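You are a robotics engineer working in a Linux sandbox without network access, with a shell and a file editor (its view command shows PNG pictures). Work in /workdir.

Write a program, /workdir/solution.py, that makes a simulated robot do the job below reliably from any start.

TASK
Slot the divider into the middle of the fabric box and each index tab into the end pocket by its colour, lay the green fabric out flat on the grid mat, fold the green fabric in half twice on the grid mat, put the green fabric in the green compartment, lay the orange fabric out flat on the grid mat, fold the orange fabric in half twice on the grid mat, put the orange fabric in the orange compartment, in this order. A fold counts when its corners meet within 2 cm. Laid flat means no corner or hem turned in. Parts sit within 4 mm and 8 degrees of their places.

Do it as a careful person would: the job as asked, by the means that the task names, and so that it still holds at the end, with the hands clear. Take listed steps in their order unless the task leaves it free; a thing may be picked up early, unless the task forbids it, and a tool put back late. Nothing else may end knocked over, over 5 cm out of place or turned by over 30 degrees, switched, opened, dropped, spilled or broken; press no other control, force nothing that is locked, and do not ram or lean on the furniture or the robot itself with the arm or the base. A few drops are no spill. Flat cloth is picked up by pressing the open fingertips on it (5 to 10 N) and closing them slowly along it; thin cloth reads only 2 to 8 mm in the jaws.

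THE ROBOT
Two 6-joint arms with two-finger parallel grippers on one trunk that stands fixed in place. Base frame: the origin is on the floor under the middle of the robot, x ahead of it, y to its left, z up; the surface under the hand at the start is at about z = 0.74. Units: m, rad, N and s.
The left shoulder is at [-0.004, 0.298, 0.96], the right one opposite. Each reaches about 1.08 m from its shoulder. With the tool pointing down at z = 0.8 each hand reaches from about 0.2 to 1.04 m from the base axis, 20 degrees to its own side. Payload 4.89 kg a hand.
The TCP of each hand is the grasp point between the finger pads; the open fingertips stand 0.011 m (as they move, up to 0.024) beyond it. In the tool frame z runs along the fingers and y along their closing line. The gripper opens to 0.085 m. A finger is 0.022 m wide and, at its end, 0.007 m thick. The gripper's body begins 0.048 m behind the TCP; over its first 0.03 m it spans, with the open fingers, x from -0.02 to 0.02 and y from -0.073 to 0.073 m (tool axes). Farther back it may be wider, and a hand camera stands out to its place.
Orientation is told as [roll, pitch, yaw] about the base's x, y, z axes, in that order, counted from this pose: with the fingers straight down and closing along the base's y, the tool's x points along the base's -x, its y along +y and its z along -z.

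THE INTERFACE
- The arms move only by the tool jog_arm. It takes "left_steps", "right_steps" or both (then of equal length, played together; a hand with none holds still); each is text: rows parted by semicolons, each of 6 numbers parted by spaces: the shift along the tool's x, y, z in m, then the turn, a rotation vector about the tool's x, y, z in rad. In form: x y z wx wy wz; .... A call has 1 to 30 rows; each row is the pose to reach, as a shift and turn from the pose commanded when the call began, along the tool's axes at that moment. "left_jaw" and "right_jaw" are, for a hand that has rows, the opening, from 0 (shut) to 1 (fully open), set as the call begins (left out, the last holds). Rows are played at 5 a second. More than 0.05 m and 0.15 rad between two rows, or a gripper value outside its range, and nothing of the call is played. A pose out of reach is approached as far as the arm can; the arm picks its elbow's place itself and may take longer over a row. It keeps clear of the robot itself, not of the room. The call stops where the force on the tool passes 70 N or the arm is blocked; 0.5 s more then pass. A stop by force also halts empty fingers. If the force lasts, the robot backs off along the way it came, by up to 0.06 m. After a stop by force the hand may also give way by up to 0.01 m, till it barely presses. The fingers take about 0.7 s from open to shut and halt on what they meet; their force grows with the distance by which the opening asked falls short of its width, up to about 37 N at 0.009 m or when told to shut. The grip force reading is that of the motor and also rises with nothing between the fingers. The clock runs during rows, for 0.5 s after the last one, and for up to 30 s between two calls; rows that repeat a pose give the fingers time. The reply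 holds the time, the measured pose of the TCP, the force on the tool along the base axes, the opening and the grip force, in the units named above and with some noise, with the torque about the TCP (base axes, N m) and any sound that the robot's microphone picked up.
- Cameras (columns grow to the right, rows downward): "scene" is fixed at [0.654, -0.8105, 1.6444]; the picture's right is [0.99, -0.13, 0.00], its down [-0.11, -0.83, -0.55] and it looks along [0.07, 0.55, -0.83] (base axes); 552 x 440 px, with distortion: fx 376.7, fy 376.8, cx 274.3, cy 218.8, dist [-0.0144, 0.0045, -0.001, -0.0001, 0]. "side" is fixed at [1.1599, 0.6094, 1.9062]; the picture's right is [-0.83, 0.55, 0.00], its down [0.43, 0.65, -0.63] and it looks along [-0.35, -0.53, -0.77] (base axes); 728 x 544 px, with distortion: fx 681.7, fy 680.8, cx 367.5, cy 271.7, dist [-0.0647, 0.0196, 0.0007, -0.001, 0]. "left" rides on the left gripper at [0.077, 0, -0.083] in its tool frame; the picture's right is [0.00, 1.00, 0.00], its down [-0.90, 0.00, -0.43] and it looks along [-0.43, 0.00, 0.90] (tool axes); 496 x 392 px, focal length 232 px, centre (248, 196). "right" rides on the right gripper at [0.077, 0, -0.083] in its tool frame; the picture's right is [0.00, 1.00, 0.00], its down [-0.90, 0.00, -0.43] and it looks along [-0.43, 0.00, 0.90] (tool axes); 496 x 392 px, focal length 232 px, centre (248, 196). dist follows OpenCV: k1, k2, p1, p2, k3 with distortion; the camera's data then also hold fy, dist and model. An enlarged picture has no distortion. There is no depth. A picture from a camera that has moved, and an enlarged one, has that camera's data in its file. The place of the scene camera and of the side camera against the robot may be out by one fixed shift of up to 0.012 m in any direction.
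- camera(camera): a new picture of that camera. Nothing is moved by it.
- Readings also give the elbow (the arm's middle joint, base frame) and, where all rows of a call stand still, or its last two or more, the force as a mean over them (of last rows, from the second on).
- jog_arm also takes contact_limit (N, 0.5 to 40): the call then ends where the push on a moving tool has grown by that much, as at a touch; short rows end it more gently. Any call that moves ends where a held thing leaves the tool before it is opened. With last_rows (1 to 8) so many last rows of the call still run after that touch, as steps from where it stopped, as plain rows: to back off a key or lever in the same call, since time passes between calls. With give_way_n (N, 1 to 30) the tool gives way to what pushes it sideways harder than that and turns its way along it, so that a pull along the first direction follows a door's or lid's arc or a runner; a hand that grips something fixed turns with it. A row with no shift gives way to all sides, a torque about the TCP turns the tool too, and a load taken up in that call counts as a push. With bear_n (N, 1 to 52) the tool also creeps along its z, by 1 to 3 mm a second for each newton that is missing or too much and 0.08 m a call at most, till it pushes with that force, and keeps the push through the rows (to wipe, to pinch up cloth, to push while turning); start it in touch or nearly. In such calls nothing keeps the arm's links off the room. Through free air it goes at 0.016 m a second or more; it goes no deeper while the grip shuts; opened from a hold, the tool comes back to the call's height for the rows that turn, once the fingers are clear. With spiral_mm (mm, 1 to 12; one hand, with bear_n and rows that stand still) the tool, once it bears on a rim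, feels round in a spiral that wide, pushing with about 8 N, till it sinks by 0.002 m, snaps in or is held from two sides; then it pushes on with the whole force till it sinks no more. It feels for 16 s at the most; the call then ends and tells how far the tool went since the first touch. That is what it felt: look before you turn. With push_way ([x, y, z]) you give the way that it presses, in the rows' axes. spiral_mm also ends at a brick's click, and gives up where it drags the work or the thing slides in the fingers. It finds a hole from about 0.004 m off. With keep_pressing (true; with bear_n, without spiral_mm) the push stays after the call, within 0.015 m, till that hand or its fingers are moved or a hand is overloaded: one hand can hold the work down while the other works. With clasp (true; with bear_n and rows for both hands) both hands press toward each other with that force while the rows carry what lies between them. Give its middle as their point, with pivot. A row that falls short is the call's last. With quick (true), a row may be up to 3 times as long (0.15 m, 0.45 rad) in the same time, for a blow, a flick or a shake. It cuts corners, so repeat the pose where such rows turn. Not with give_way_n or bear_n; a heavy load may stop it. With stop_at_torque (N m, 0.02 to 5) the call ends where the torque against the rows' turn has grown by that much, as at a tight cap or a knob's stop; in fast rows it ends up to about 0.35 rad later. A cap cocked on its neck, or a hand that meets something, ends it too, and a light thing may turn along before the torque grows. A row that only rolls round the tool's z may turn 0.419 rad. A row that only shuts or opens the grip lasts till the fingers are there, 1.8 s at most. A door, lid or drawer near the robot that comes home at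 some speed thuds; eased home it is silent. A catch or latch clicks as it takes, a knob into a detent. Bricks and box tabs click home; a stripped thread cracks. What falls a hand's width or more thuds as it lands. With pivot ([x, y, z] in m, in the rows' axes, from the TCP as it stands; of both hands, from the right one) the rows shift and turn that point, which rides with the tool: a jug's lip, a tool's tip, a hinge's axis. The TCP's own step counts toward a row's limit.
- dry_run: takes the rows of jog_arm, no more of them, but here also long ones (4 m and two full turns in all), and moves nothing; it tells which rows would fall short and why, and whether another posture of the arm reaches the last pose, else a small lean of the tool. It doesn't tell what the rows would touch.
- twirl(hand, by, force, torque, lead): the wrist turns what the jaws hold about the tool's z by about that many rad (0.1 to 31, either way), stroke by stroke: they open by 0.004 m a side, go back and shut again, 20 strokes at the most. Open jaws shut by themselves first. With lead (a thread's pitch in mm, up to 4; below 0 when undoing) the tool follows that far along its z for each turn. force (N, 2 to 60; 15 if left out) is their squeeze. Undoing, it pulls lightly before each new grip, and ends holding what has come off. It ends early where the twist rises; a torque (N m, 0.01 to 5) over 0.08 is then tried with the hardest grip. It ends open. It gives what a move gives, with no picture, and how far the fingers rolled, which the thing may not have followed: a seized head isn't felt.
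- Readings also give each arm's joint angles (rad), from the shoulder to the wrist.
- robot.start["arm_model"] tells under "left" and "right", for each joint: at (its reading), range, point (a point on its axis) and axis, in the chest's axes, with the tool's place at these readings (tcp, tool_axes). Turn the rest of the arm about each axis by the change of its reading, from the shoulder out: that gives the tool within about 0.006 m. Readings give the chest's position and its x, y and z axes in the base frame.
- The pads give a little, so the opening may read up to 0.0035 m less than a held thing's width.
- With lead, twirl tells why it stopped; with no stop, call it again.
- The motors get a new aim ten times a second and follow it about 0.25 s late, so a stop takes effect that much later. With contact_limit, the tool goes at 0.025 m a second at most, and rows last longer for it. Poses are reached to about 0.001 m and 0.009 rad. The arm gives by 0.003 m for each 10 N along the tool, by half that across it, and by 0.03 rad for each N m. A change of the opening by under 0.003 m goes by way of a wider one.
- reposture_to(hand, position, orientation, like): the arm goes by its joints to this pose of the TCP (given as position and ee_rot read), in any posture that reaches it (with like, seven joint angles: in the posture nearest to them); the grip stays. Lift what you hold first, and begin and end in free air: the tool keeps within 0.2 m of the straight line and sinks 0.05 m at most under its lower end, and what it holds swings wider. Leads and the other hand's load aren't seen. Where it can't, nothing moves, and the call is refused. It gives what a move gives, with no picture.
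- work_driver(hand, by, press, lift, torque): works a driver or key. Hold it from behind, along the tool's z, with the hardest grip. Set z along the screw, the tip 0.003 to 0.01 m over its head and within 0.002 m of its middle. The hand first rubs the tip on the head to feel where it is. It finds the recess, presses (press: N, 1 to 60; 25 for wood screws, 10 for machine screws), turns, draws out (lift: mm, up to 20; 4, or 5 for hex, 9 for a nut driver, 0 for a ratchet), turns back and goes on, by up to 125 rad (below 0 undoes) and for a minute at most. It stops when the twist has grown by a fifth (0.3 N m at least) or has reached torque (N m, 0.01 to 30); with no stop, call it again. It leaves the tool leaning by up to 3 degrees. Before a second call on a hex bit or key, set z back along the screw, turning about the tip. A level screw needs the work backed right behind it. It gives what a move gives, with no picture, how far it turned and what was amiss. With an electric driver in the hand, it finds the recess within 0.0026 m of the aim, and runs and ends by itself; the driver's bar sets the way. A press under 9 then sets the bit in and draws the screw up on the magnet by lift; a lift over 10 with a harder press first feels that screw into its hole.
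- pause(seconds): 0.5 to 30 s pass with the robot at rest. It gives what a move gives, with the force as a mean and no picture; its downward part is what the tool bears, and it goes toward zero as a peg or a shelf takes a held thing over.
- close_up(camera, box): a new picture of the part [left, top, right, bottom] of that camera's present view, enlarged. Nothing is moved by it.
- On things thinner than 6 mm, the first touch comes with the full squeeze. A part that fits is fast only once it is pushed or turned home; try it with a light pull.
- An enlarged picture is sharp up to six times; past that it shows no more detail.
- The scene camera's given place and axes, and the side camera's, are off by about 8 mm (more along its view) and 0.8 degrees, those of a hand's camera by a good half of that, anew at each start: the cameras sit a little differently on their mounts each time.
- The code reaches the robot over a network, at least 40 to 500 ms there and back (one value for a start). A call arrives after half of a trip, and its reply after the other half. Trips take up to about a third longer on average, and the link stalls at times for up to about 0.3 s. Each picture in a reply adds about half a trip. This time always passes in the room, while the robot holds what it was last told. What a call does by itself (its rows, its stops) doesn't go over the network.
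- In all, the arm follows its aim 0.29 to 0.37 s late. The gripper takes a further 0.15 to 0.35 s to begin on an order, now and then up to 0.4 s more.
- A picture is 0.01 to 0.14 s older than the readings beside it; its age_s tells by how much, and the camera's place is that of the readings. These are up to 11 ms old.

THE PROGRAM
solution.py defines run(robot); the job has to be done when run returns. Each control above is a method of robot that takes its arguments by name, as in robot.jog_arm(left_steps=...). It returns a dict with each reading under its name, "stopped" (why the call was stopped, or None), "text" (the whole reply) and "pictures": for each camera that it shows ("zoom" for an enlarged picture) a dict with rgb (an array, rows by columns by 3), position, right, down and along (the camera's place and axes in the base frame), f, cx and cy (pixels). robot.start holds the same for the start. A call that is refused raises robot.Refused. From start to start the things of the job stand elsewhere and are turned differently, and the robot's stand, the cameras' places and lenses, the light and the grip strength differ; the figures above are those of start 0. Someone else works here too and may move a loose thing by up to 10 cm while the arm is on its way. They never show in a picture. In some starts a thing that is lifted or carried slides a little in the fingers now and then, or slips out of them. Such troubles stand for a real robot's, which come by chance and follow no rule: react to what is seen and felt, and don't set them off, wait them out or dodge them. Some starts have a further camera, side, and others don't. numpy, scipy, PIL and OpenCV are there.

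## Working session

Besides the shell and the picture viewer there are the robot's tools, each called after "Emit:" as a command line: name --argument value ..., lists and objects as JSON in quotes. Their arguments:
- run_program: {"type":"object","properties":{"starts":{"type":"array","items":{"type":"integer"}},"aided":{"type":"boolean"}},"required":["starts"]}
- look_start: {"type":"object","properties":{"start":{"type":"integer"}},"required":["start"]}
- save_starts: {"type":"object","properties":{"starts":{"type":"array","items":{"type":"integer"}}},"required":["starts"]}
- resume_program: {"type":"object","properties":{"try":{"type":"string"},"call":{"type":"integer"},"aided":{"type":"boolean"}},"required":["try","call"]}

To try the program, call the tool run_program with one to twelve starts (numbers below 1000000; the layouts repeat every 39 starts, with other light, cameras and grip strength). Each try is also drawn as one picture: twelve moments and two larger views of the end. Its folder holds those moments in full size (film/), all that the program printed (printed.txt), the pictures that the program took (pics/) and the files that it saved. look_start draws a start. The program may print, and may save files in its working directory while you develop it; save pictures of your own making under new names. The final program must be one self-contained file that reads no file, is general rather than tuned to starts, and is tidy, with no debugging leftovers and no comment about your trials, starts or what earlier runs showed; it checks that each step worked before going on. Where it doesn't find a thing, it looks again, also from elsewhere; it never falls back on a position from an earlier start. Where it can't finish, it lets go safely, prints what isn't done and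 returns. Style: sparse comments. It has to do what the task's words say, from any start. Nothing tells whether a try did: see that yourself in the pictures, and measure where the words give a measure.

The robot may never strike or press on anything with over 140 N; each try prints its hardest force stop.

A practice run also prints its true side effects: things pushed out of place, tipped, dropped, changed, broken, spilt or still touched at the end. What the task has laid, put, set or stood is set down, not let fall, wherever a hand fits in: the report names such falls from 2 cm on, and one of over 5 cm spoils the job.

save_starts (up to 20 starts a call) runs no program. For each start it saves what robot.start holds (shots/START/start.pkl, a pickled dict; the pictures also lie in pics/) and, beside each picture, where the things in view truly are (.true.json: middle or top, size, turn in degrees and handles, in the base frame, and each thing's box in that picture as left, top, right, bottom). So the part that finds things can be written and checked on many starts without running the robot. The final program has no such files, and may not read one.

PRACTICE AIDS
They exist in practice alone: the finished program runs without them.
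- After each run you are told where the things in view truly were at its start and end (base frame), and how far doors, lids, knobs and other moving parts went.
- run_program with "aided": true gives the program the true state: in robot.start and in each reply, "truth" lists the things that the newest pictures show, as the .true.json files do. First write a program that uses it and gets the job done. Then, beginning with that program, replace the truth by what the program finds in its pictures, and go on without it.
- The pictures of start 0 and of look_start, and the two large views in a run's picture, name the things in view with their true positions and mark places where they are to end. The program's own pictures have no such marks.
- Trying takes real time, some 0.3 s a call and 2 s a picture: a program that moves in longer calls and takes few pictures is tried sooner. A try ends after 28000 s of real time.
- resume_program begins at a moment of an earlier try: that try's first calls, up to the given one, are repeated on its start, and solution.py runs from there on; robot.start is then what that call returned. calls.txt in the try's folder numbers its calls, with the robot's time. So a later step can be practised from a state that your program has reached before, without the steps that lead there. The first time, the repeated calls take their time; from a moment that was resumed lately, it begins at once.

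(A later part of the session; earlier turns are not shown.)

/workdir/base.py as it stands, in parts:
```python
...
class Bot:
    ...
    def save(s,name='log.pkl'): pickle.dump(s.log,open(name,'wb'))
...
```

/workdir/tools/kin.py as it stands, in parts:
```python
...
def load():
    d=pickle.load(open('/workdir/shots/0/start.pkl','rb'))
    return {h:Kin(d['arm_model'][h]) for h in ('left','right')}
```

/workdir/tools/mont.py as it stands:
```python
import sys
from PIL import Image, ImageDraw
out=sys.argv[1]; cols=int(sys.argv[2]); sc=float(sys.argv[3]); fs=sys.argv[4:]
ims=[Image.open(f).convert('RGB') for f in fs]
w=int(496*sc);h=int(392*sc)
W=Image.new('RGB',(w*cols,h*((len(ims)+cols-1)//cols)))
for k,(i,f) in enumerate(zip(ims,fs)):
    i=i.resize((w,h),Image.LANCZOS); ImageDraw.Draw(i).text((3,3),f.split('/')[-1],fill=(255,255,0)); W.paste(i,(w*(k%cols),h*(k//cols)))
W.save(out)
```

Emit:
run_program --starts '[0,1,2,3,4,5]' --aided true

```text
start 0: the program ran to its end; ended at 54 s after 30 calls; force stops 0; side effects: none; picture: runs/004_start0/film.png
truly, at the start (base frame, m): divider middle [0.939, -0.334, 0.779], turned -118.0 degrees; green index tab middle [0.877, -0.357, 0.774], turned -118.0 degrees; orange index tab middle [0.924, -0.269, 0.774], turned -118.0 degrees; green fabric middle [0.62, -0.487, 0.755]; grid mat top [0.725, -0.226, 0.74], turned -99.0 degrees; green compartment top [0.719, 0.069, 0.746], turned -99.0 degrees; orange fabric middle [0.807, -0.548, 0.756]; orange compartment top [0.891, 0.042, 0.746], turned -99.0 degrees; fabric box middle [0.805, 0.055, 0.765], turned -99.0 degrees
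truly, at the end (base frame, m): divider middle [0.939, -0.334, 0.779], turned -118.0 degrees; green index tab middle [0.877, -0.357, 0.774], turned -118.0 degrees; orange index tab middle [0.924, -0.269, 0.774], turned -118.0 degrees; green fabric middle [0.703, -0.308, 0.748]; grid mat top [0.725, -0.226, 0.74], turned -99.0 degrees; green compartment top [0.719, 0.069, 0.746], turned -99.0 degrees; orange fabric middle [0.807, -0.548, 0.756]; orange compartment top [0.891, 0.042, 0.746], turned -99.0 degrees; hat bobble middle [0.576, 0.332, 0.749], turned -99.0 degrees; divider block middle [0.92, -0.323, 0.75], turned -118.0 degrees; doll shoe middle [0.596, 0.419, 0.747], turned -129.0 degrees; doll bodice middle [0.655, 0.319, 0.758], turned -119.0 degrees; striped doll stocking middle [0.677, 0.397, 0.758], turned -99.0 degrees; doll head middle [0.611, 0.523, 0.756], turned -69.0 degrees; doll hat middle [0.743, 0.3, 0.748], turned -99.0 degrees; doll flounce middle [0.761, 0.383, 0.747], turned -99.0 degrees
green fabric [[0.594, -0.375, 0.74], [0.559, -0.474, 0.761], [0.633, -0.577, 0.743], [0.677, -0.532, 0.755]] 0.785
stopped stopped in row 1 (right hand): the force on the tool changed by as much as was asked; the commanded pose now lies on the row's line, as far along as the tool got
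touch t 11.1 [0.5955, -0.3872, 0.7641] [-0.004, -0.002, -0.002] F [0.1, 0.4, 2.3] w 0.0346 0.2 stopped in row 1 (right hand): the force on the tool changed by as much as was asked; the commanded pose now lies on the row's line, as far along as the tool got
bear t 12.7 [0.5952, -0.3871, 0.7639] [-0.005, -0.005, 0.0] F [1.1, 0.7, 5.8] w 0.0346 0.5 None
close t 15.5 [0.5956, -0.3875, 0.7649] [0.002, -0.005, 0.0] F [0.2, 0.4, 7.3] w 0.0019 36.8 None
shut t 17.1 [0.5956, -0.3875, 0.7649] [0.002, -0.005, 0.0] F [2.1, -0.6, 7.1] w 0.0019 36.7 None
lift t 19.3 [0.593, -0.3869, 0.8174] [0.004, 0.0, 0.0] F [0.6, -1.1, -0.1] w 0.0019 37.2 None
lift t 23.6 [0.5981, -0.3847, 1.1811] [-0.005, 0.005, 0.0] F [-0.1, 0.3, 0.6] w 0.0019 36.2 None
41.49845504760742
green fabric [[0.638, -0.185, 0.921], [0.644, -0.225, 0.94], [0.799, -0.191, 0.938], [0.805, -0.17, 0.947]] 1.162
green fabric [[0.637, -0.179, 0.921], [0.64, -0.22, 0.941], [0.801, -0.191, 0.938], [0.807, -0.17, 0.948]] 1.162
green fabric [[0.638, -0.181, 0.921], [0.641, -0.221, 0.941], [0.799, -0.191, 0.937], [0.805, -0.171, 0.947]] 1.162
green fabric [[0.627, -0.262, 0.765], [0.694, -0.422, 0.755], [0.817, -0.363, 0.742], [0.739, -0.184, 0.748]] 0.777
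green fabric [[0.626, -0.264, 0.763], [0.705, -0.427, 0.745], [0.817, -0.367, 0.742], [0.738, -0.184, 0.749]] 0.774
green fabric [[0.626, -0.264, 0.763], [0.705, -0.427, 0.745], [0.817, -0.367, 0.742], [0.738, -0.184, 0.749]] 0.774
125.22778272628784

start 1: the program ran to its end; ended at 44 s after 30 calls; force stops 0; side effects: none; picture: runs/004_start1/film.png
truly, at the start (base frame, m): divider middle [0.97, -0.267, 0.779], turned -123.0 degrees; green index tab middle [0.906, -0.285, 0.774], turned -123.0 degrees; orange index tab middle [0.96, -0.201, 0.774], turned -123.0 degrees; green fabric middle [0.62, -0.487, 0.755]; grid mat top [0.725, -0.226, 0.74], turned -99.0 degrees; green compartment top [0.719, 0.069, 0.746], turned -99.0 degrees; orange fabric middle [0.807, -0.548, 0.756]; orange compartment top [0.891, 0.042, 0.746], turned -99.0 degrees; fabric box middle [0.805, 0.055, 0.765], turned -99.0 degrees; doll bodice middle [0.655, 0.319, 0.758], turned -119.0 degrees; hat bobble middle [0.576, 0.332, 0.749], turned -99.0 degrees; doll hat middle [0.743, 0.3, 0.748], turned -99.0 degrees
truly, at the end (base frame, m): divider middle [0.97, -0.267, 0.779], turned -123.0 degrees; green index tab middle [0.906, -0.285, 0.774], turned -123.0 degrees; orange index tab middle [0.96, -0.201, 0.774], turned -123.0 degrees; green fabric middle [0.62, -0.487, 0.755]; grid mat top [0.725, -0.226, 0.74], turned -99.0 degrees; green compartment top [0.719, 0.069, 0.746], turned -99.0 degrees; orange fabric middle [0.766, -0.293, 0.749]; orange compartment top [0.891, 0.042, 0.746], turned -99.0 degrees; hat bobble middle [0.576, 0.332, 0.749], turned -99.0 degrees; doll shoe middle [0.596, 0.419, 0.747], turned -129.0 degrees; divider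 block middle [0.951, -0.255, 0.75], turned -123.0 degrees; doll bodice middle [0.655, 0.319, 0.758], turned -119.0 degrees; striped doll stocking middle [0.677, 0.397, 0.758], turned -99.0 degrees; doll head middle [0.611, 0.523, 0.756], turned -69.0 degrees; doll hat middle [0.743, 0.3, 0.748], turned -99.0 degrees; doll flounce middle [0.761, 0.383, 0.747], turned -99.0 degrees
orange fabric [[0.801, -0.457, 0.744], [0.727, -0.656, 0.74], [0.771, -0.671, 0.741], [0.865, -0.477, 0.745]] 0.792
stopped stopped in row 1 (right hand): the force on the tool changed by as much as was asked; the commanded pose now lies on the row's line, as far along as the tool got
touch t 9.4 [0.7338, -0.6454, 0.7641] [0.002, 0.005, -0.525] F [-0.7, 0.3, 1.8] w 0.0342 0.1 stopped in row 1 (right hand): the force on the tool changed by as much as was asked; the commanded pose now lies on the row's line, as far along as the tool got
bear t 10.6 [0.7335, -0.6456, 0.7638] [0.005, 0.0, -0.525] F [-0.2, 0.0, 7.4] w 0.0345 1.2 None
close t 13.1 [0.7336, -0.6454, 0.7651] [0.007, -0.003, -0.525] F [0.5, 0.2, 5.3] w 0.0019 37.5 None
shut t 14.3 [0.7336, -0.6454, 0.7651] [0.007, -0.003, -0.525] F [0.1, 0.1, 6.3] w 0.0019 37.2 None
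lift t 15.7 [0.7323, -0.6451, 0.8158] [-0.009, 0.005, -0.532] F [0.1, 0.0, 0.1] w 0.0019 37.8 None
lift t 19.1 [0.7326, -0.6463, 1.1812] [0.0, 0.003, -0.532] F [0.5, -0.3, 1.5] w 0.0019 38.7 None
59.91917943954468
orange fabric [[0.757, -0.136, 0.846], [0.69, -0.232, 0.976], [0.743, -0.257, 0.932], [0.782, -0.163, 0.877]] 1.166
orange fabric [[0.756, -0.138, 0.845], [0.69, -0.234, 0.976], [0.743, -0.258, 0.932], [0.781, -0.164, 0.877]] 1.166
orange fabric [[0.756, -0.138, 0.846], [0.69, -0.234, 0.977], [0.742, -0.258, 0.932], [0.782, -0.164, 0.877]] 1.166
orange fabric [[0.736, -0.159, 0.74], [0.716, -0.417, 0.756], [0.747, -0.429, 0.76], [0.768, -0.14, 0.74]] 0.781
orange fabric [[0.736, -0.159, 0.74], [0.722, -0.434, 0.747], [0.754, -0.434, 0.742], [0.768, -0.14, 0.74]] 0.781
orange fabric [[0.736, -0.159, 0.74], [0.722, -0.434, 0.747], [0.754, -0.434, 0.742], [0.768, -0.14, 0.74]] 0.781
124.1147813796997

start 2: the program ran to its end; ended at 53 s after 33 calls; force stops 0; side effects: none; picture: runs/004_start2/film.png
truly, at the start (base frame, m): divider middle [1.008, -0.23, 0.779], turned -125.0 degrees; green index tab middle [0.943, -0.245, 0.774], turned -125.0 degrees; orange index tab middle [1.001, -0.164, 0.774], turned -125.0 degrees; green fabric middle [0.621, -0.487, 0.755]; grid mat top [0.725, -0.226, 0.74], turned -99.0 degrees; green compartment top [0.719, 0.069, 0.746], turned -99.0 degrees; orange fabric middle [0.807, -0.548, 0.756]; orange compartment top [0.891, 0.042, 0.746], turned -99.0 degrees; fabric box middle [0.805, 0.055, 0.765], turned -99.0 degrees; yellow doll t-shirt middle [0.694, -0.855, 0.761]; doll bodice middle [0.655, 0.319, 0.758], turned -119.0 degrees
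truly, at the end (base frame, m): divider middle [1.008, -0.23, 0.779], turned -125.0 degrees; green index tab middle [0.943, -0.245, 0.774], turned -125.0 degrees; orange index tab middle [1.001, -0.164, 0.774], turned -125.0 degrees; green fabric middle [0.584, -0.433, 0.755]; grid mat top [0.725, -0.226, 0.74], turned -99.0 degrees; green compartment top [0.719, 0.069, 0.746], turned -99.0 degrees; orange fabric middle [0.807, -0.548, 0.756]; orange compartment top [0.891, 0.042, 0.746], turned -99.0 degrees; hat bobble middle [0.576, 0.332, 0.749], turned -99.0 degrees; doll shoe middle [0.596, 0.419, 0.747], turned -129.0 degrees; doll bodice middle [0.655, 0.319, 0.758], turned -119.0 degrees; striped doll stocking middle [0.677, 0.397, 0.758], turned -99.0 degrees; doll head middle [0.611, 0.524, 0.756], turned -69.0 degrees; divider block middle [0.99, -0.217, 0.75], turned -125.0 degrees; doll hat middle [0.743, 0.3, 0.748], turned -99.0 degrees; doll flounce middle [0.761, 0.383, 0.747], turned -99.0 degrees
green fabric [[0.594, -0.375, 0.74], [0.559, -0.474, 0.761], [0.633, -0.577, 0.743], [0.677, -0.532, 0.755]] 0.785
stopped stopped in row 1 (right hand): the force on the tool changed by as much as was asked; the commanded pose now lies on the row's line, as far along as the tool got
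touch t 10.7 [0.5928, -0.3894, 0.7642] [0.0, -0.002, -1.571] F [-0.5, -0.3, 1.8] w 0.0342 0.0 stopped in row 1 (right hand): the force on the tool changed by as much as was asked; the commanded pose now lies on the row's line, as far along as the tool got
bear t 12.0 [0.5928, -0.3894, 0.764] [0.0, -0.004, -1.571] F [-1.2, -0.1, 7.2] w 0.035 0.7 None
close t 14.0 [0.5936, -0.3898, 0.765] [0.0, -0.004, -1.573] F [0.0, -0.7, 7.9] w 0.0234 0.9 None
close t 15.5 [0.5934, -0.39, 0.7653] [0.002, -0.005, -1.573] F [0.9, 1.5, 8.0] w 0.0137 0.5 None
close t 17.3 [0.5938, -0.3898, 0.7653] [0.002, -0.004, -1.573] F [0.6, 0.6, 7.4] w 0.0067 0.0 None
close t 19.1 [0.5932, -0.3901, 0.765] [0.002, -0.005, -1.573] F [-1.1, 0.2, 7.9] w 0.0003 20.5 None
shut t 20.4 [0.5932, -0.3901, 0.765] [0.002, -0.005, -1.573] F [-1.6, 1.2, 7.4] w 0.0003 20.4 None
lift t 21.9 [0.594, -0.3886, 0.8171] [-0.004, 0.007, -1.573] F [0.3, 0.4, -0.6] w 0.0003 20.2 None
stopped stopped in row 13 (right hand): the held thing left the tool; the commanded pose is now the measured one
lift t 25.2 [0.5967, -0.3921, 1.1284] [-0.002, -0.002, -1.564] F [0.9, 0.1, -0.8] w 0.0001 12.8 stopped in row 13 (right hand): the held thing left the tool; the commanded pose is now the measured one
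75.3950605392456
green fabric [[0.584, -0.342, 0.748], [0.524, -0.448, 0.75], [0.63, -0.552, 0.741], [0.676, -0.416, 0.745]] 0.803
green fabric [[0.584, -0.342, 0.748], [0.524, -0.448, 0.75], [0.63, -0.552, 0.741], [0.676, -0.416, 0.745]] 0.803
green fabric [[0.584, -0.342, 0.748], [0.524, -0.448, 0.75], [0.63, -0.552, 0.741], [0.676, -0.416, 0.745]] 0.803
green fabric [[0.584, -0.342, 0.748], [0.524, -0.448, 0.75], [0.63, -0.552, 0.741], [0.676, -0.416, 0.745]] 0.803
green fabric [[0.584, -0.342, 0.748], [0.524, -0.448, 0.75], [0.63, -0.552, 0.741], [0.676, -0.416, 0.745]] 0.803
green fabric [[0.584, -0.342, 0.748], [0.524, -0.448, 0.75], [0.63, -0.552, 0.741], [0.676, -0.416, 0.745]] 0.803
106.72148895263672

start 3: the program ran to its end; ended at 56 s after 33 calls; force stops 0; side effects: none; picture: runs/004_start3/film.png
truly, at the start (base frame, m): divider middle [1.013, -0.217, 0.779], turned -123.0 degrees; green index tab middle [0.949, -0.235, 0.774], turned -123.0 degrees; orange index tab middle [1.003, -0.151, 0.774], turned -123.0 degrees; green fabric middle [0.621, -0.487, 0.755]; grid mat top [0.725, -0.226, 0.74], turned -99.0 degrees; green compartment top [0.719, 0.069, 0.746], turned -99.0 degrees; orange fabric middle [0.807, -0.548, 0.756]; orange compartment top [0.891, 0.042, 0.746], turned -99.0 degrees; fabric box middle [0.805, 0.055, 0.765], turned -99.0 degrees; doll bodice middle [0.655, 0.319, 0.758], turned -119.0 degrees; doll hat middle [0.743, 0.3, 0.748], turned -99.0 degrees; hat bobble middle [0.576, 0.332, 0.749], turned -99.0 degrees; striped doll stocking middle [0.677, 0.397, 0.758], turned -99.0 degrees; doll flounce middle [0.761, 0.383, 0.747], turned -99.0 degrees; doll shoe middle [0.596, 0.419, 0.747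], turned -129.0 degrees
truly, at the end (base frame, m): divider middle [1.013, -0.217, 0.779], turned -123.0 degrees; green index tab middle [0.949, -0.235, 0.774], turned -123.0 degrees; orange index tab middle [1.003, -0.151, 0.774], turned -123.0 degrees; green fabric middle [0.621, -0.487, 0.755]; grid mat top [0.725, -0.226, 0.74], turned -99.0 degrees; green compartment top [0.719, 0.069, 0.746], turned -99.0 degrees; orange fabric middle [0.799, -0.547, 0.754]; orange compartment top [0.891, 0.042, 0.746], turned -99.0 degrees; hat bobble middle [0.576, 0.332, 0.749], turned -99.0 degrees; doll shoe middle [0.596, 0.419, 0.747], turned -129.0 degrees; doll bodice middle [0.655, 0.319, 0.758], turned -119.0 degrees; striped doll stocking middle [0.677, 0.397, 0.758], turned -99.0 degrees; doll head middle [0.611, 0.524, 0.756], turned -69.0 degrees; divider block middle [0.995, -0.205, 0.75], turned -123.0 degrees; doll hat middle [0.743, 0.3, 0.748], turned -99.0 degrees; doll flounce middle [0.761, 0.383, 0.747], turned -99.0 degrees
orange fabric [[0.801, -0.457, 0.744], [0.727, -0.656, 0.74], [0.771, -0.671, 0.741], [0.866, -0.476, 0.745]] 0.792
stopped stopped in row 1 (right hand): the force on the tool changed by as much as was asked; the commanded pose now lies on the row's line, as far along as the tool got
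touch t 9.7 [0.7344, -0.6426, 0.7644] [0.0, 0.002, 1.045] F [-0.1, -0.2, 2.1] w 0.0346 0.1 stopped in row 1 (right hand): the force on the tool changed by as much as was asked; the commanded pose now lies on the row's line, as far along as the tool got
bear t 11.0 [0.7345, -0.6425, 0.7641] [-0.007, 0.002, 1.045] F [-0.8, 0.5, 6.1] w 0.0346 0.7 None
close t 12.7 [0.7348, -0.6424, 0.7648] [-0.007, -0.004, 1.043] F [-0.1, -0.5, 6.8] w 0.0258 0.8 None
close t 14.4 [0.7347, -0.6427, 0.7653] [-0.01, 0.002, 1.044] F [1.8, 0.0, 7.2] w 0.017 0.7 None
close t 16.1 [0.7346, -0.6423, 0.7653] [-0.007, -0.004, 1.044] F [0.1, -1.3, 6.4] w 0.0063 1.5 None
close t 22.3 [0.7348, -0.6427, 0.765] [-0.003, -0.003, 1.044] F [-0.8, 0.5, 8.2] w 0.0 15.2 None
shut t 23.6 [0.7348, -0.6427, 0.765] [-0.003, -0.003, 1.044] F [-1.2, 0.2, 9.5] w 0.0 15.0 None
lift t 25.0 [0.7337, -0.6419, 0.8172] [-0.002, 0.0, 1.043] F [0.5, 0.0, 0.2] w 0.0 14.9 None
lift t 28.4 [0.7351, -0.6411, 1.1788] [0.004, 0.005, 1.035] F [0.0, -1.1, -0.2] w 0.0 15.1 None
72.41122817993164
orange fabric [[0.801, -0.454, 0.745], [0.716, -0.647, 0.74], [0.755, -0.668, 0.744], [0.865, -0.475, 0.745]] 0.786
orange fabric [[0.801, -0.454, 0.745], [0.716, -0.647, 0.74], [0.755, -0.668, 0.744], [0.865, -0.475, 0.745]] 0.786
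orange fabric [[0.801, -0.454, 0.745], [0.716, -0.647, 0.74], [0.755, -0.668, 0.744], [0.865, -0.475, 0.745]] 0.786
orange fabric [[0.801, -0.454, 0.745], [0.716, -0.647, 0.74], [0.755, -0.668, 0.744], [0.865, -0.475, 0.745]] 0.786
orange fabric [[0.801, -0.454, 0.745], [0.716, -0.647, 0.74], [0.755, -0.668, 0.744], [0.865, -0.475, 0.745]] 0.786
orange fabric [[0.801, -0.454, 0.745], [0.716, -0.647, 0.74], [0.755, -0.668, 0.744], [0.865, -0.475, 0.745]] 0.786
101.79606008529663

start 4: the program ran to its end; ended at 64 s after 33 calls; force stops 0; side effects: none; picture: runs/004_start4/film.png
truly, at the start (base frame, m): divider middle [0.938, -0.302, 0.779], turned -98.0 degrees; green index tab middle [0.887, -0.345, 0.774], turned -98.0 degrees; orange index tab middle [0.901, -0.246, 0.774], turned -98.0 degrees; green fabric middle [0.621, -0.487, 0.755]; grid mat top [0.725, -0.226, 0.74], turned -99.0 degrees; green compartment top [0.719, 0.069, 0.746], turned -99.0 degrees; orange fabric middle [0.807, -0.548, 0.756]; orange compartment top [0.891, 0.042, 0.746], turned -99.0 degrees; fabric box middle [0.805, 0.055, 0.765], turned -99.0 degrees; doll bodice middle [0.655, 0.319, 0.758], turned -119.0 degrees; hat bobble middle [0.576, 0.332, 0.749], turned -99.0 degrees; doll hat middle [0.743, 0.3, 0.748], turned -99.0 degrees
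truly, at the end (base frame, m): divider middle [0.938, -0.302, 0.779], turned -98.0 degrees; green index tab middle [0.887, -0.345, 0.774], turned -98.0 degrees; orange index tab middle [0.901, -0.246, 0.774], turned -98.0 degrees; green fabric middle [0.725, -0.282, 0.75]; grid mat top [0.725, -0.226, 0.74], turned -99.0 degrees; green compartment top [0.719, 0.069, 0.746], turned -99.0 degrees; orange fabric middle [0.807, -0.548, 0.756]; orange compartment top [0.891, 0.042, 0.746], turned -99.0 degrees; hat bobble middle [0.576, 0.332, 0.749], turned -99.0 degrees; divider block middle [0.916, -0.299, 0.75], turned -98.0 degrees; doll shoe middle [0.596, 0.419, 0.747], turned -129.0 degrees; doll bodice middle [0.655, 0.319, 0.758], turned -119.0 degrees; striped doll stocking middle [0.677, 0.397, 0.758], turned -99.0 degrees; doll head middle [0.611, 0.524, 0.756], turned -69.0 degrees; doll hat middle [0.743, 0.3, 0.748], turned -99.0 degrees; doll flounce middle [0.761, 0.383, 0.747], turned -99.0 degrees
green fabric [[0.594, -0.375, 0.74], [0.559, -0.474, 0.761], [0.633, -0.577, 0.743], [0.677, -0.532, 0.755]] 0.785
stopped stopped in row 1 (right hand): the force on the tool changed by as much as was asked; the commanded pose now lies on the row's line, as far along as the tool got
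touch t 12.0 [0.5936, -0.3801, 0.7648] [0.0, 0.005, 0.0] F [0.6, 0.2, 0.5] w 0.0261 0.0 stopped in row 1 (right hand): the force on the tool changed by as much as was asked; the commanded pose now lies on the row's line, as far along as the tool got
bear t 13.7 [0.5938, -0.3802, 0.7646] [-0.004, 0.004, 0.0] F [-0.8, 0.3, 7.1] w 0.0261 0.3 None
close t 15.9 [0.5944, -0.3805, 0.7651] [-0.009, 0.0, 0.0] F [0.7, -0.5, 6.6] w 0.0191 0.4 None
close t 18.3 [0.5945, -0.3806, 0.7653] [-0.005, 0.0, -0.002] F [0.6, -1.1, 7.5] w 0.0115 0.9 None
close t 20.3 [0.5944, -0.3806, 0.7652] [-0.004, 0.003, -0.001] F [0.7, -1.6, 7.3] w 0.0049 0.8 None
close t 22.4 [0.5942, -0.3805, 0.7651] [-0.005, 0.0, -0.002] F [0.9, -0.2, 7.3] w 0.0016 21.7 None
shut t 24.1 [0.5942, -0.3805, 0.7651] [-0.005, 0.0, -0.002] F [-0.9, -1.0, 6.6] w 0.0016 21.5 None
lift t 26.6 [0.5933, -0.3788, 0.8167] [0.002, 0.005, -0.001] F [0.4, 0.7, -0.3] w 0.0016 22.2 None
lift t 31.0 [0.5925, -0.3828, 1.178] [0.002, 0.002, -0.002] F [0.6, -0.3, 0.7] w 0.0016 21.8 None
53.06897020339966
green fabric [[0.7, -0.161, 0.943], [0.662, -0.223, 0.924], [0.795, -0.284, 0.965], [0.789, -0.223, 0.92]] 1.163
green fabric [[0.708, -0.153, 0.936], [0.662, -0.222, 0.923], [0.804, -0.274, 0.964], [0.793, -0.212, 0.92]] 1.163
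green fabric [[0.699, -0.16, 0.943], [0.662, -0.223, 0.924], [0.8, -0.279, 0.965], [0.791, -0.218, 0.92]] 1.163
green fabric [[0.714, -0.171, 0.74], [0.702, -0.421, 0.757], [0.771, -0.386, 0.751], [0.749, -0.158, 0.743]] 0.781
green fabric [[0.714, -0.171, 0.74], [0.704, -0.417, 0.74], [0.782, -0.374, 0.749], [0.759, -0.166, 0.752]] 0.78
green fabric [[0.714, -0.171, 0.74], [0.704, -0.417, 0.74], [0.782, -0.374, 0.749], [0.759, -0.166, 0.752]] 0.78
140.47566080093384

start 5: the program ran to its end; ended at 51 s after 33 calls; force stops 0; side effects: none; picture: runs/004_start5/film.png
truly, at the start (base frame, m): divider middle [0.961, -0.268, 0.779], turned -131.0 degrees; green index tab middle [0.895, -0.277, 0.774], turned -131.0 degrees; orange index tab middle [0.961, -0.201, 0.774], turned -131.0 degrees; green fabric middle [0.621, -0.487, 0.755]; grid mat top [0.725, -0.226, 0.74], turned -99.0 degrees; green compartment top [0.719, 0.069, 0.746], turned -99.0 degrees; orange fabric middle [0.807, -0.548, 0.756]; orange compartment top [0.891, 0.042, 0.746], turned -99.0 degrees; fabric box middle [0.805, 0.055, 0.765], turned -99.0 degrees
truly, at the end (base frame, m): divider middle [0.961, -0.268, 0.779], turned -131.0 degrees; green index tab middle [0.895, -0.277, 0.774], turned -131.0 degrees; orange index tab middle [0.961, -0.201, 0.774], turned -131.0 degrees; green fabric middle [0.621, -0.487, 0.755]; grid mat top [0.725, -0.226, 0.74], turned -99.0 degrees; green compartment top [0.719, 0.069, 0.746], turned -99.0 degrees; orange fabric middle [0.801, -0.552, 0.753]; orange compartment top [0.891, 0.042, 0.746], turned -99.0 degrees; hat bobble middle [0.576, 0.332, 0.749], turned -99.0 degrees; doll shoe middle [0.596,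 0.419, 0.747], turned -129.0 degrees; divider block middle [0.945, -0.254, 0.75], turned -131.0 degrees; doll bodice middle [0.655, 0.319, 0.758], turned -119.0 degrees; striped doll stocking middle [0.677, 0.397, 0.758], turned -99.0 degrees; doll head middle [0.611, 0.524, 0.756], turned -69.0 degrees; doll hat middle [0.743, 0.3, 0.748], turned -99.0 degrees; doll flounce middle [0.761, 0.383, 0.747], turned -99.0 degrees
orange fabric [[0.801, -0.457, 0.744], [0.727, -0.656, 0.74], [0.771, -0.671, 0.741], [0.866, -0.476, 0.745]] 0.792
stopped stopped in row 1 (right hand): the force on the tool changed by as much as was asked; the commanded pose now lies on the row's line, as far along as the tool got
touch t 9.1 [0.7295, -0.6514, 0.7648] [-0.002, -0.009, -0.532] F [0.1, -0.6, 1.4] w 0.0255 0.0 stopped in row 1 (right hand): the force on the tool changed by as much as was asked; the commanded pose now lies on the row's line, as far along as the tool got
bear t 10.4 [0.7299, -0.6514, 0.7645] [0.002, -0.009, -0.532] F [0.0, -0.4, 7.7] w 0.0259 1.1 None
close t 12.2 [0.7306, -0.6512, 0.765] [0.002, -0.004, -0.531] F [0.3, 1.9, 6.8] w 0.0192 1.3 None
close t 14.2 [0.7303, -0.6514, 0.7651] [-0.004, -0.007, -0.53] F [2.0, 0.1, 6.9] w 0.0103 0.8 None
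close t 15.9 [0.7302, -0.6513, 0.7651] [-0.002, -0.011, -0.531] F [0.8, 0.2, 5.9] w 0.0057 1.6 None
close t 17.7 [0.7302, -0.6517, 0.7647] [-0.005, -0.005, -0.531] F [-1.5, 0.9, 9.2] w 0.0 26.4 None
shut t 19.1 [0.7302, -0.6516, 0.7647] [-0.005, -0.005, -0.531] F [-1.0, 1.6, 8.6] w 0.0 25.9 None
lift t 20.6 [0.7289, -0.6521, 0.8165] [0.003, -0.004, -0.53] F [0.0, -0.2, -0.7] w 0.0 25.5 None
lift t 24.1 [0.7306, -0.6542, 1.1796] [-0.002, 0.003, -0.53] F [0.1, -0.2, -0.5] w 0.0 25.4 None
62.87873029708862
orange fabric [[0.799, -0.459, 0.743], [0.724, -0.664, 0.74], [0.763, -0.678, 0.747], [0.864, -0.475, 0.751]] 0.786
orange fabric [[0.799, -0.459, 0.743], [0.724, -0.664, 0.74], [0.763, -0.678, 0.747], [0.864, -0.475, 0.751]] 0.786
orange fabric [[0.799, -0.459, 0.743], [0.724, -0.664, 0.74], [0.763, -0.678, 0.747], [0.864, -0.475, 0.751]] 0.786
orange fabric [[0.799, -0.459, 0.743], [0.724, -0.664, 0.74], [0.763, -0.678, 0.747], [0.864, -0.475, 0.751]] 0.786
orange fabric [[0.799, -0.459, 0.743], [0.724, -0.664, 0.74], [0.763, -0.678, 0.747], [0.864, -0.475, 0.751]] 0.786
orange fabric [[0.799, -0.459, 0.743], [0.724, -0.664, 0.74], [0.763, -0.678, 0.747], [0.864, -0.475, 0.751]] 0.786
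90.84336495399475
```

```bash
cd /workdir && python3 tools/mont.py view/a.png 5 0.8 $(ls runs/004_start0/pics/*.png | grep -v 000_ | tail -10) $(ls runs/004_start1/pics/*.png | grep -v 000_ | tail -10) 
```

```text
(no output)
```

View /workdir/view/a.png

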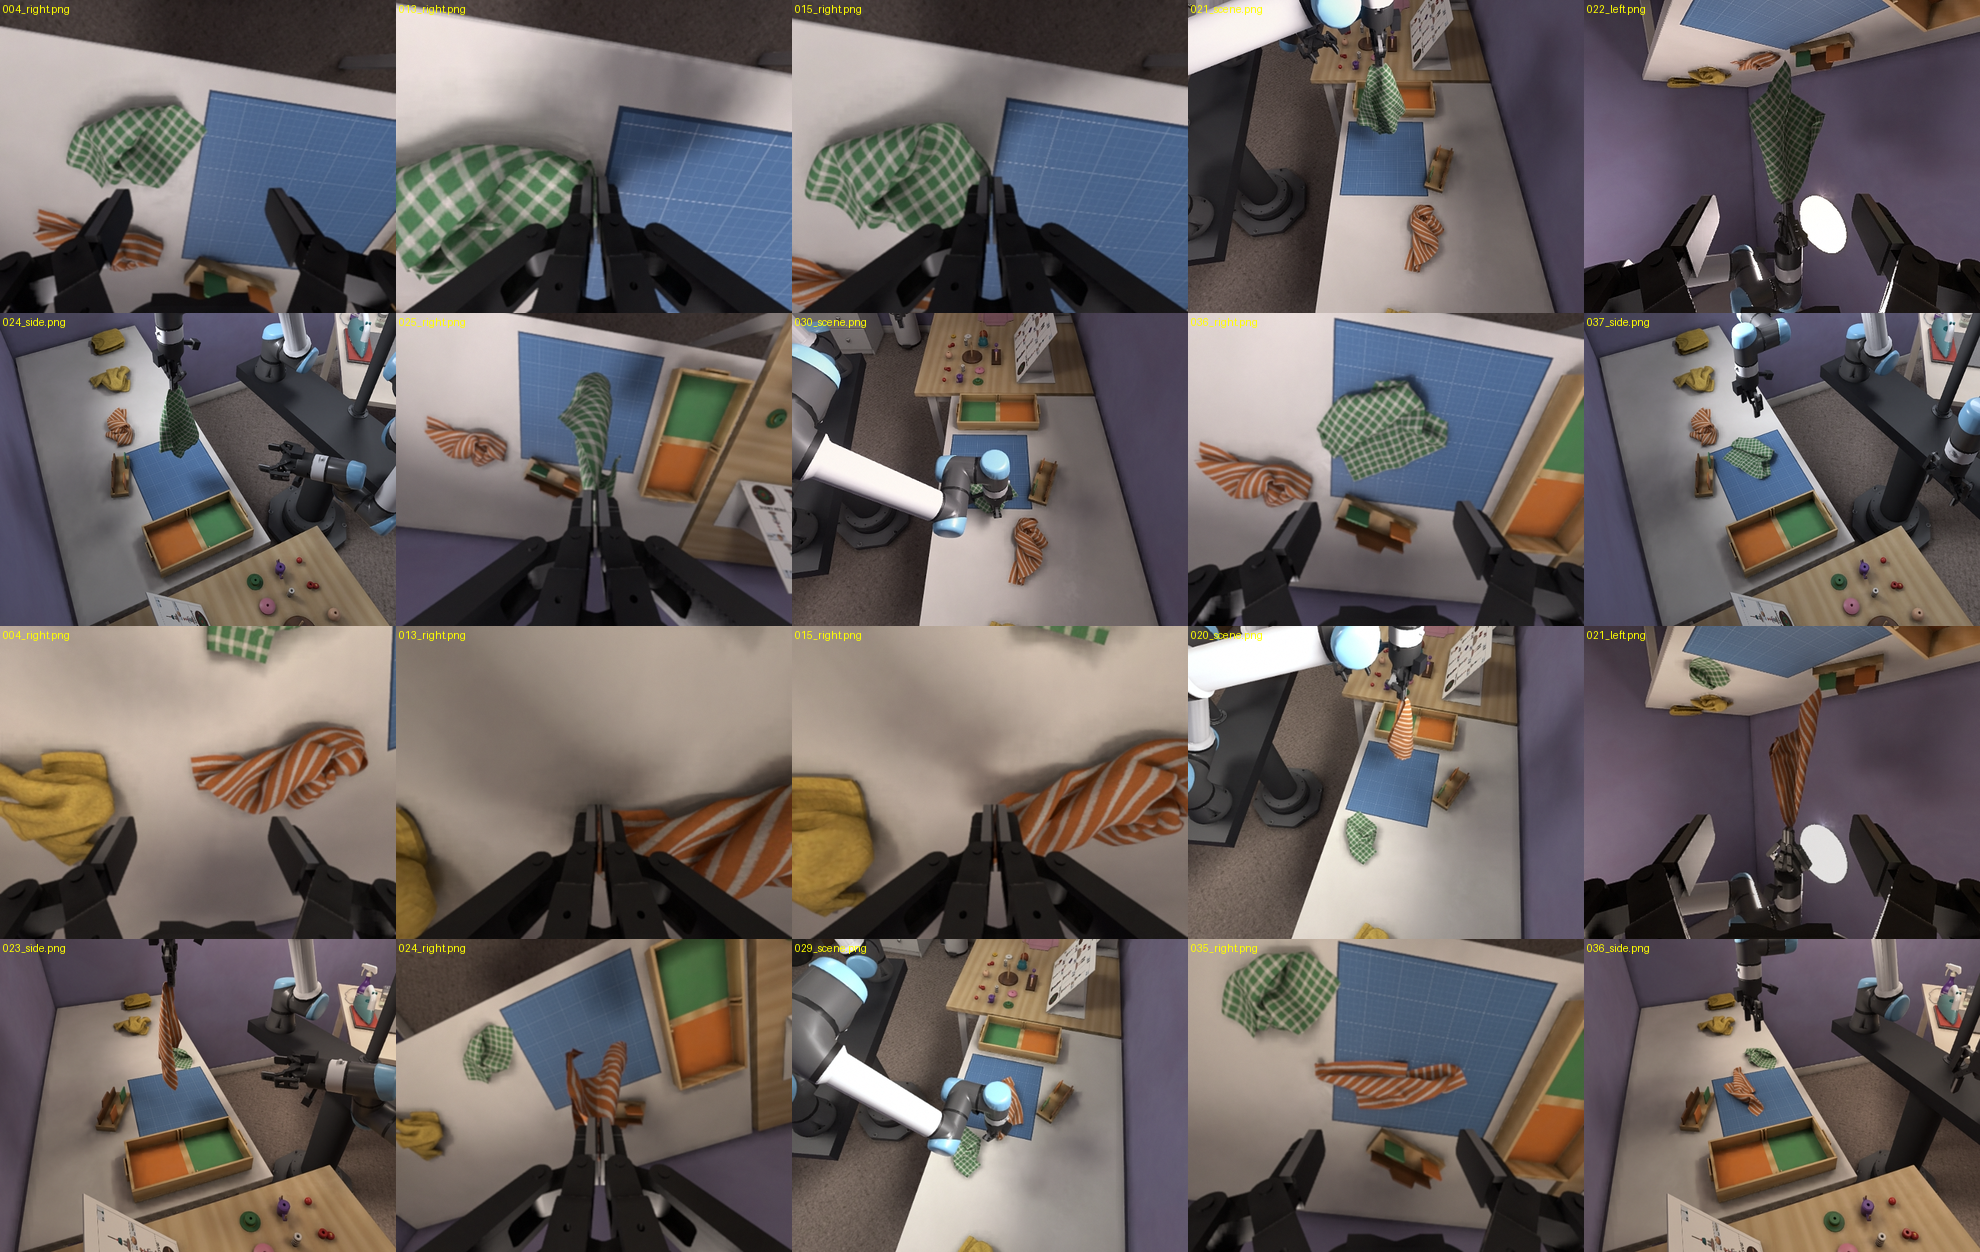

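```bash
cd /workdir && python3 - <<'EOF'
import pickle,numpy as np,glob
from scipy.spatial.transform import Rotation as Rot
R0=np.diag([-1.,1,-1])
np.set_printoptions(precision=4,suppress=True)
for f in ['runs/003_start0/log.pkl','runs/004_start0/log.pkl','runs/004_start1/log.pkl']:
    print(f)
    for e in pickle.load(open(f,'rb')):
        h=e['cam']
        if h not in('left','right') or e['box'] is not None: continue
        r=e['read'];p=np.array(r[h+'_position']);R=Rot.from_euler('xyz',r[h+'_ee_rot']).as_matrix()@R0
        c=e['pic']; print(h,R.T@(c['position']-p),R.T@c['along'],R.T@c['right'])
EOF
python3 -c "
from PIL import Image
im=Image.open('/workdir/runs/004_start0/pics/024_side.png').crop((230,0,728,380)).resize((1245,950),Image.LANCZOS); im.save('/workdir/view/a.png')"
```

```text
runs/003_start0/log.pkl
right [ 0.0754 -0.0004 -0.081 ] [-0.4328  0.0013  0.9014] [-0.0011  1.     -0.002 ]
left [ 0.0772 -0.0003 -0.0821] [-0.4322 -0.0004  0.9017] [-0.0012  1.     -0.0001]
left [ 0.0764 -0.0012 -0.0835] [-0.4285  0.0011  0.9035] [-0.0012  1.     -0.0017]
right [ 0.0755 -0.     -0.082 ] [-0.4293 -0.0019  0.9032] [-0.0014  1.      0.0015]
runs/004_start0/log.pkl
right [ 0.0756 -0.0003 -0.0817] [-0.4334  0.0014  0.9012] [-0.0014  1.     -0.0023]
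right [ 0.0754  0.0003 -0.0821] [-0.4307 -0.0009  0.9026] [-0.0014  1.      0.0002]
right [ 0.0755  0.     -0.0821] [-0.4314 -0.0015  0.9021] [-0.0016  1.      0.001 ]
left [ 0.0768 -0.0007 -0.0813] [-0.4345 -0.0012  0.9006] [-0.0002  1.      0.0013]
right [ 0.0756  0.0001 -0.0819] [-0.4313  0.0003  0.9022] [ 0.      1.     -0.0002]
right [ 0.0754 -0.0003 -0.082 ] [-0.4297  0.0021  0.903 ] [-0.0002  1.     -0.0025]
runs/004_start1/log.pkl
right [ 0.0784  0.0001 -0.0814] [-0.4317  0.0004  0.902 ] [-0.0011  1.     -0.0009]
right [ 0.0784 -0.0001 -0.0815] [-0.4311  0.001   0.9023] [-0.0006  1.     -0.0014]
right [ 0.0784 -0.0002 -0.0819] [-0.4301  0.0013  0.9028] [-0.0008  1.     -0.0017]
left [ 0.0773  0.0014 -0.0836] [-0.4325 -0.0015  0.9016] [-0.0003  1.0001  0.0016]
right [ 0.0783 -0.0001 -0.0817] [-0.4308  0.0002  0.9025] [-0.001   1.     -0.0007]
right [ 0.0783  0.0008 -0.0819] [-0.431   0.0008  0.9024] [-0.001   1.     -0.0014]
```

View /workdir/view/a.png

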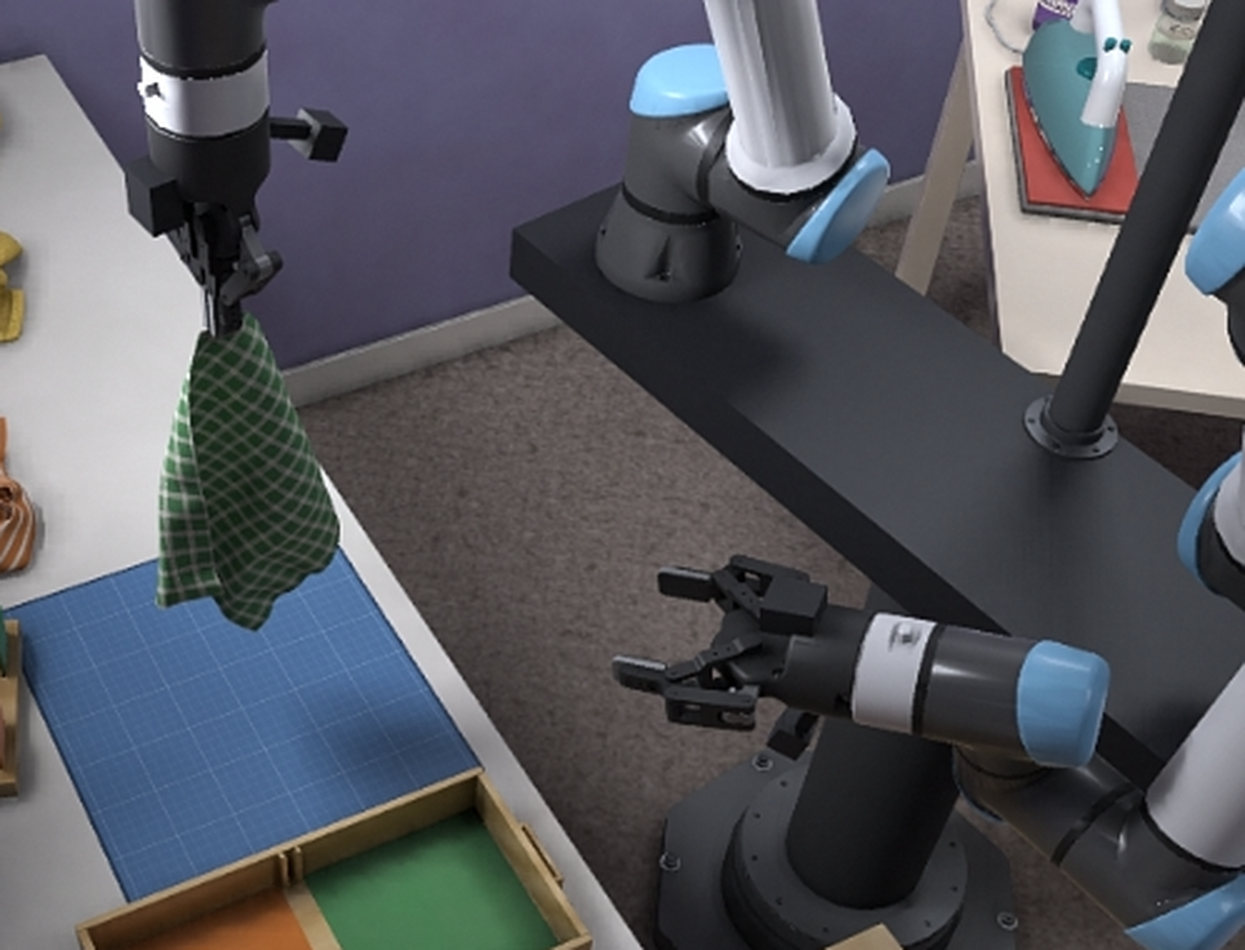

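```bash
cd /workdir && cat > tools/colstat.py <<'EOF'
import pickle,numpy as np,cv2,json,glob
def proj(c,P):
    d=np.asarray(P,float)-c['position']; z=d@c['along']
    x=(d@c['right'])/z;y=(d@c['down'])/z
    if 'dist' in c:
        k=c['dist'];r=x*x+y*y;g=1+k[0]*r+k[1]*r*r;x,y=x*g,y*g
    return np.stack([c['cx']+c['f']*x,c['cy']+c['f']*y],-1)
pts=dict(table=[0.95,-0.5,.74],mat=[.725,-.226,.74],gc=[.719,.069,.746],oc=[.891,.042,.746],gf=[.61,-.46,.76],of=[.80,-.55,.77])
out={k:[] for k in pts}
for s in list(range(39)):
    d=pickle.load(open(f'shots/{s}/start.pkl','rb'))
    for cam in ['scene','side','left','right']:
        c=d['pictures'][cam]
        for k,P in pts.items():
            u=proj(c,P).astype(int); H,W=c['rgb'].shape[:2]
            if 5<u[0]<W-5 and 5<u[1]<(H-5 if cam in('scene','side') else 230):
                out[k].append(np.median(c['rgb'][u[1]-4:u[1]+5,u[0]-4:u[0]+5].reshape(-1,3),0))
for k,v in out.items():
    v=np.array(v); L=np.log(v+1); a=L[:,0]-L[:,1]; b=L[:,2]-L[:,1]
    print(k,len(v),'G',np.percentile(v[:,1],[3,10,50,90,97]),'r/g',np.percentile(a,[3,10,50,90,97]).round(2),'b/g',np.percentile(b,[3,10,50,90,97]).round(2))
EOF
python3 tools/colstat.py; python3 tools/mont.py view/a.png 6 0.66 $(for s in 1 2 3 4 5 6 7 8 9 10 11 12 13 14 15 16 17 18 19 20 21 22 23 24; do echo shots/$s/pics/000_right.png; done)
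```

```text
table 78 G [ 94.62  99.4  116.   135.   149.45] r/g [0.02 0.05 0.09 0.13 0.15] b/g [-0.11 -0.09 -0.04  0.01  0.03]
mat 118 G [ 84.02  88.7  108.   132.3  143.  ] r/g [-0.34 -0.31 -0.25 -0.14 -0.11] b/g [0.15 0.17 0.25 0.31 0.33]
gc 112 G [ 99.33 109.   122.   141.9  147.67] r/g [-0.52 -0.49 -0.44 -0.39 -0.36] b/g [-0.57 -0.55 -0.49 -0.44 -0.42]
oc 78 G [ 75.31  79.7   90.   108.   110.38] r/g [0.5  0.55 0.6  0.65 0.67] b/g [-0.92 -0.88 -0.79 -0.72 -0.65]
gf 113 G [ 63.36  71.4   91.   120.   140.2 ] r/g [-0.27 -0.21 -0.14 -0.09 -0.05] b/g [-0.34 -0.32 -0.26 -0.2  -0.18]
of 78 G [ 42.24  52.7   82.   101.3  115.52] r/g [0.33 0.39 0.49 0.57 0.63] b/g [-0.6  -0.55 -0.43 -0.31 -0.27]
```

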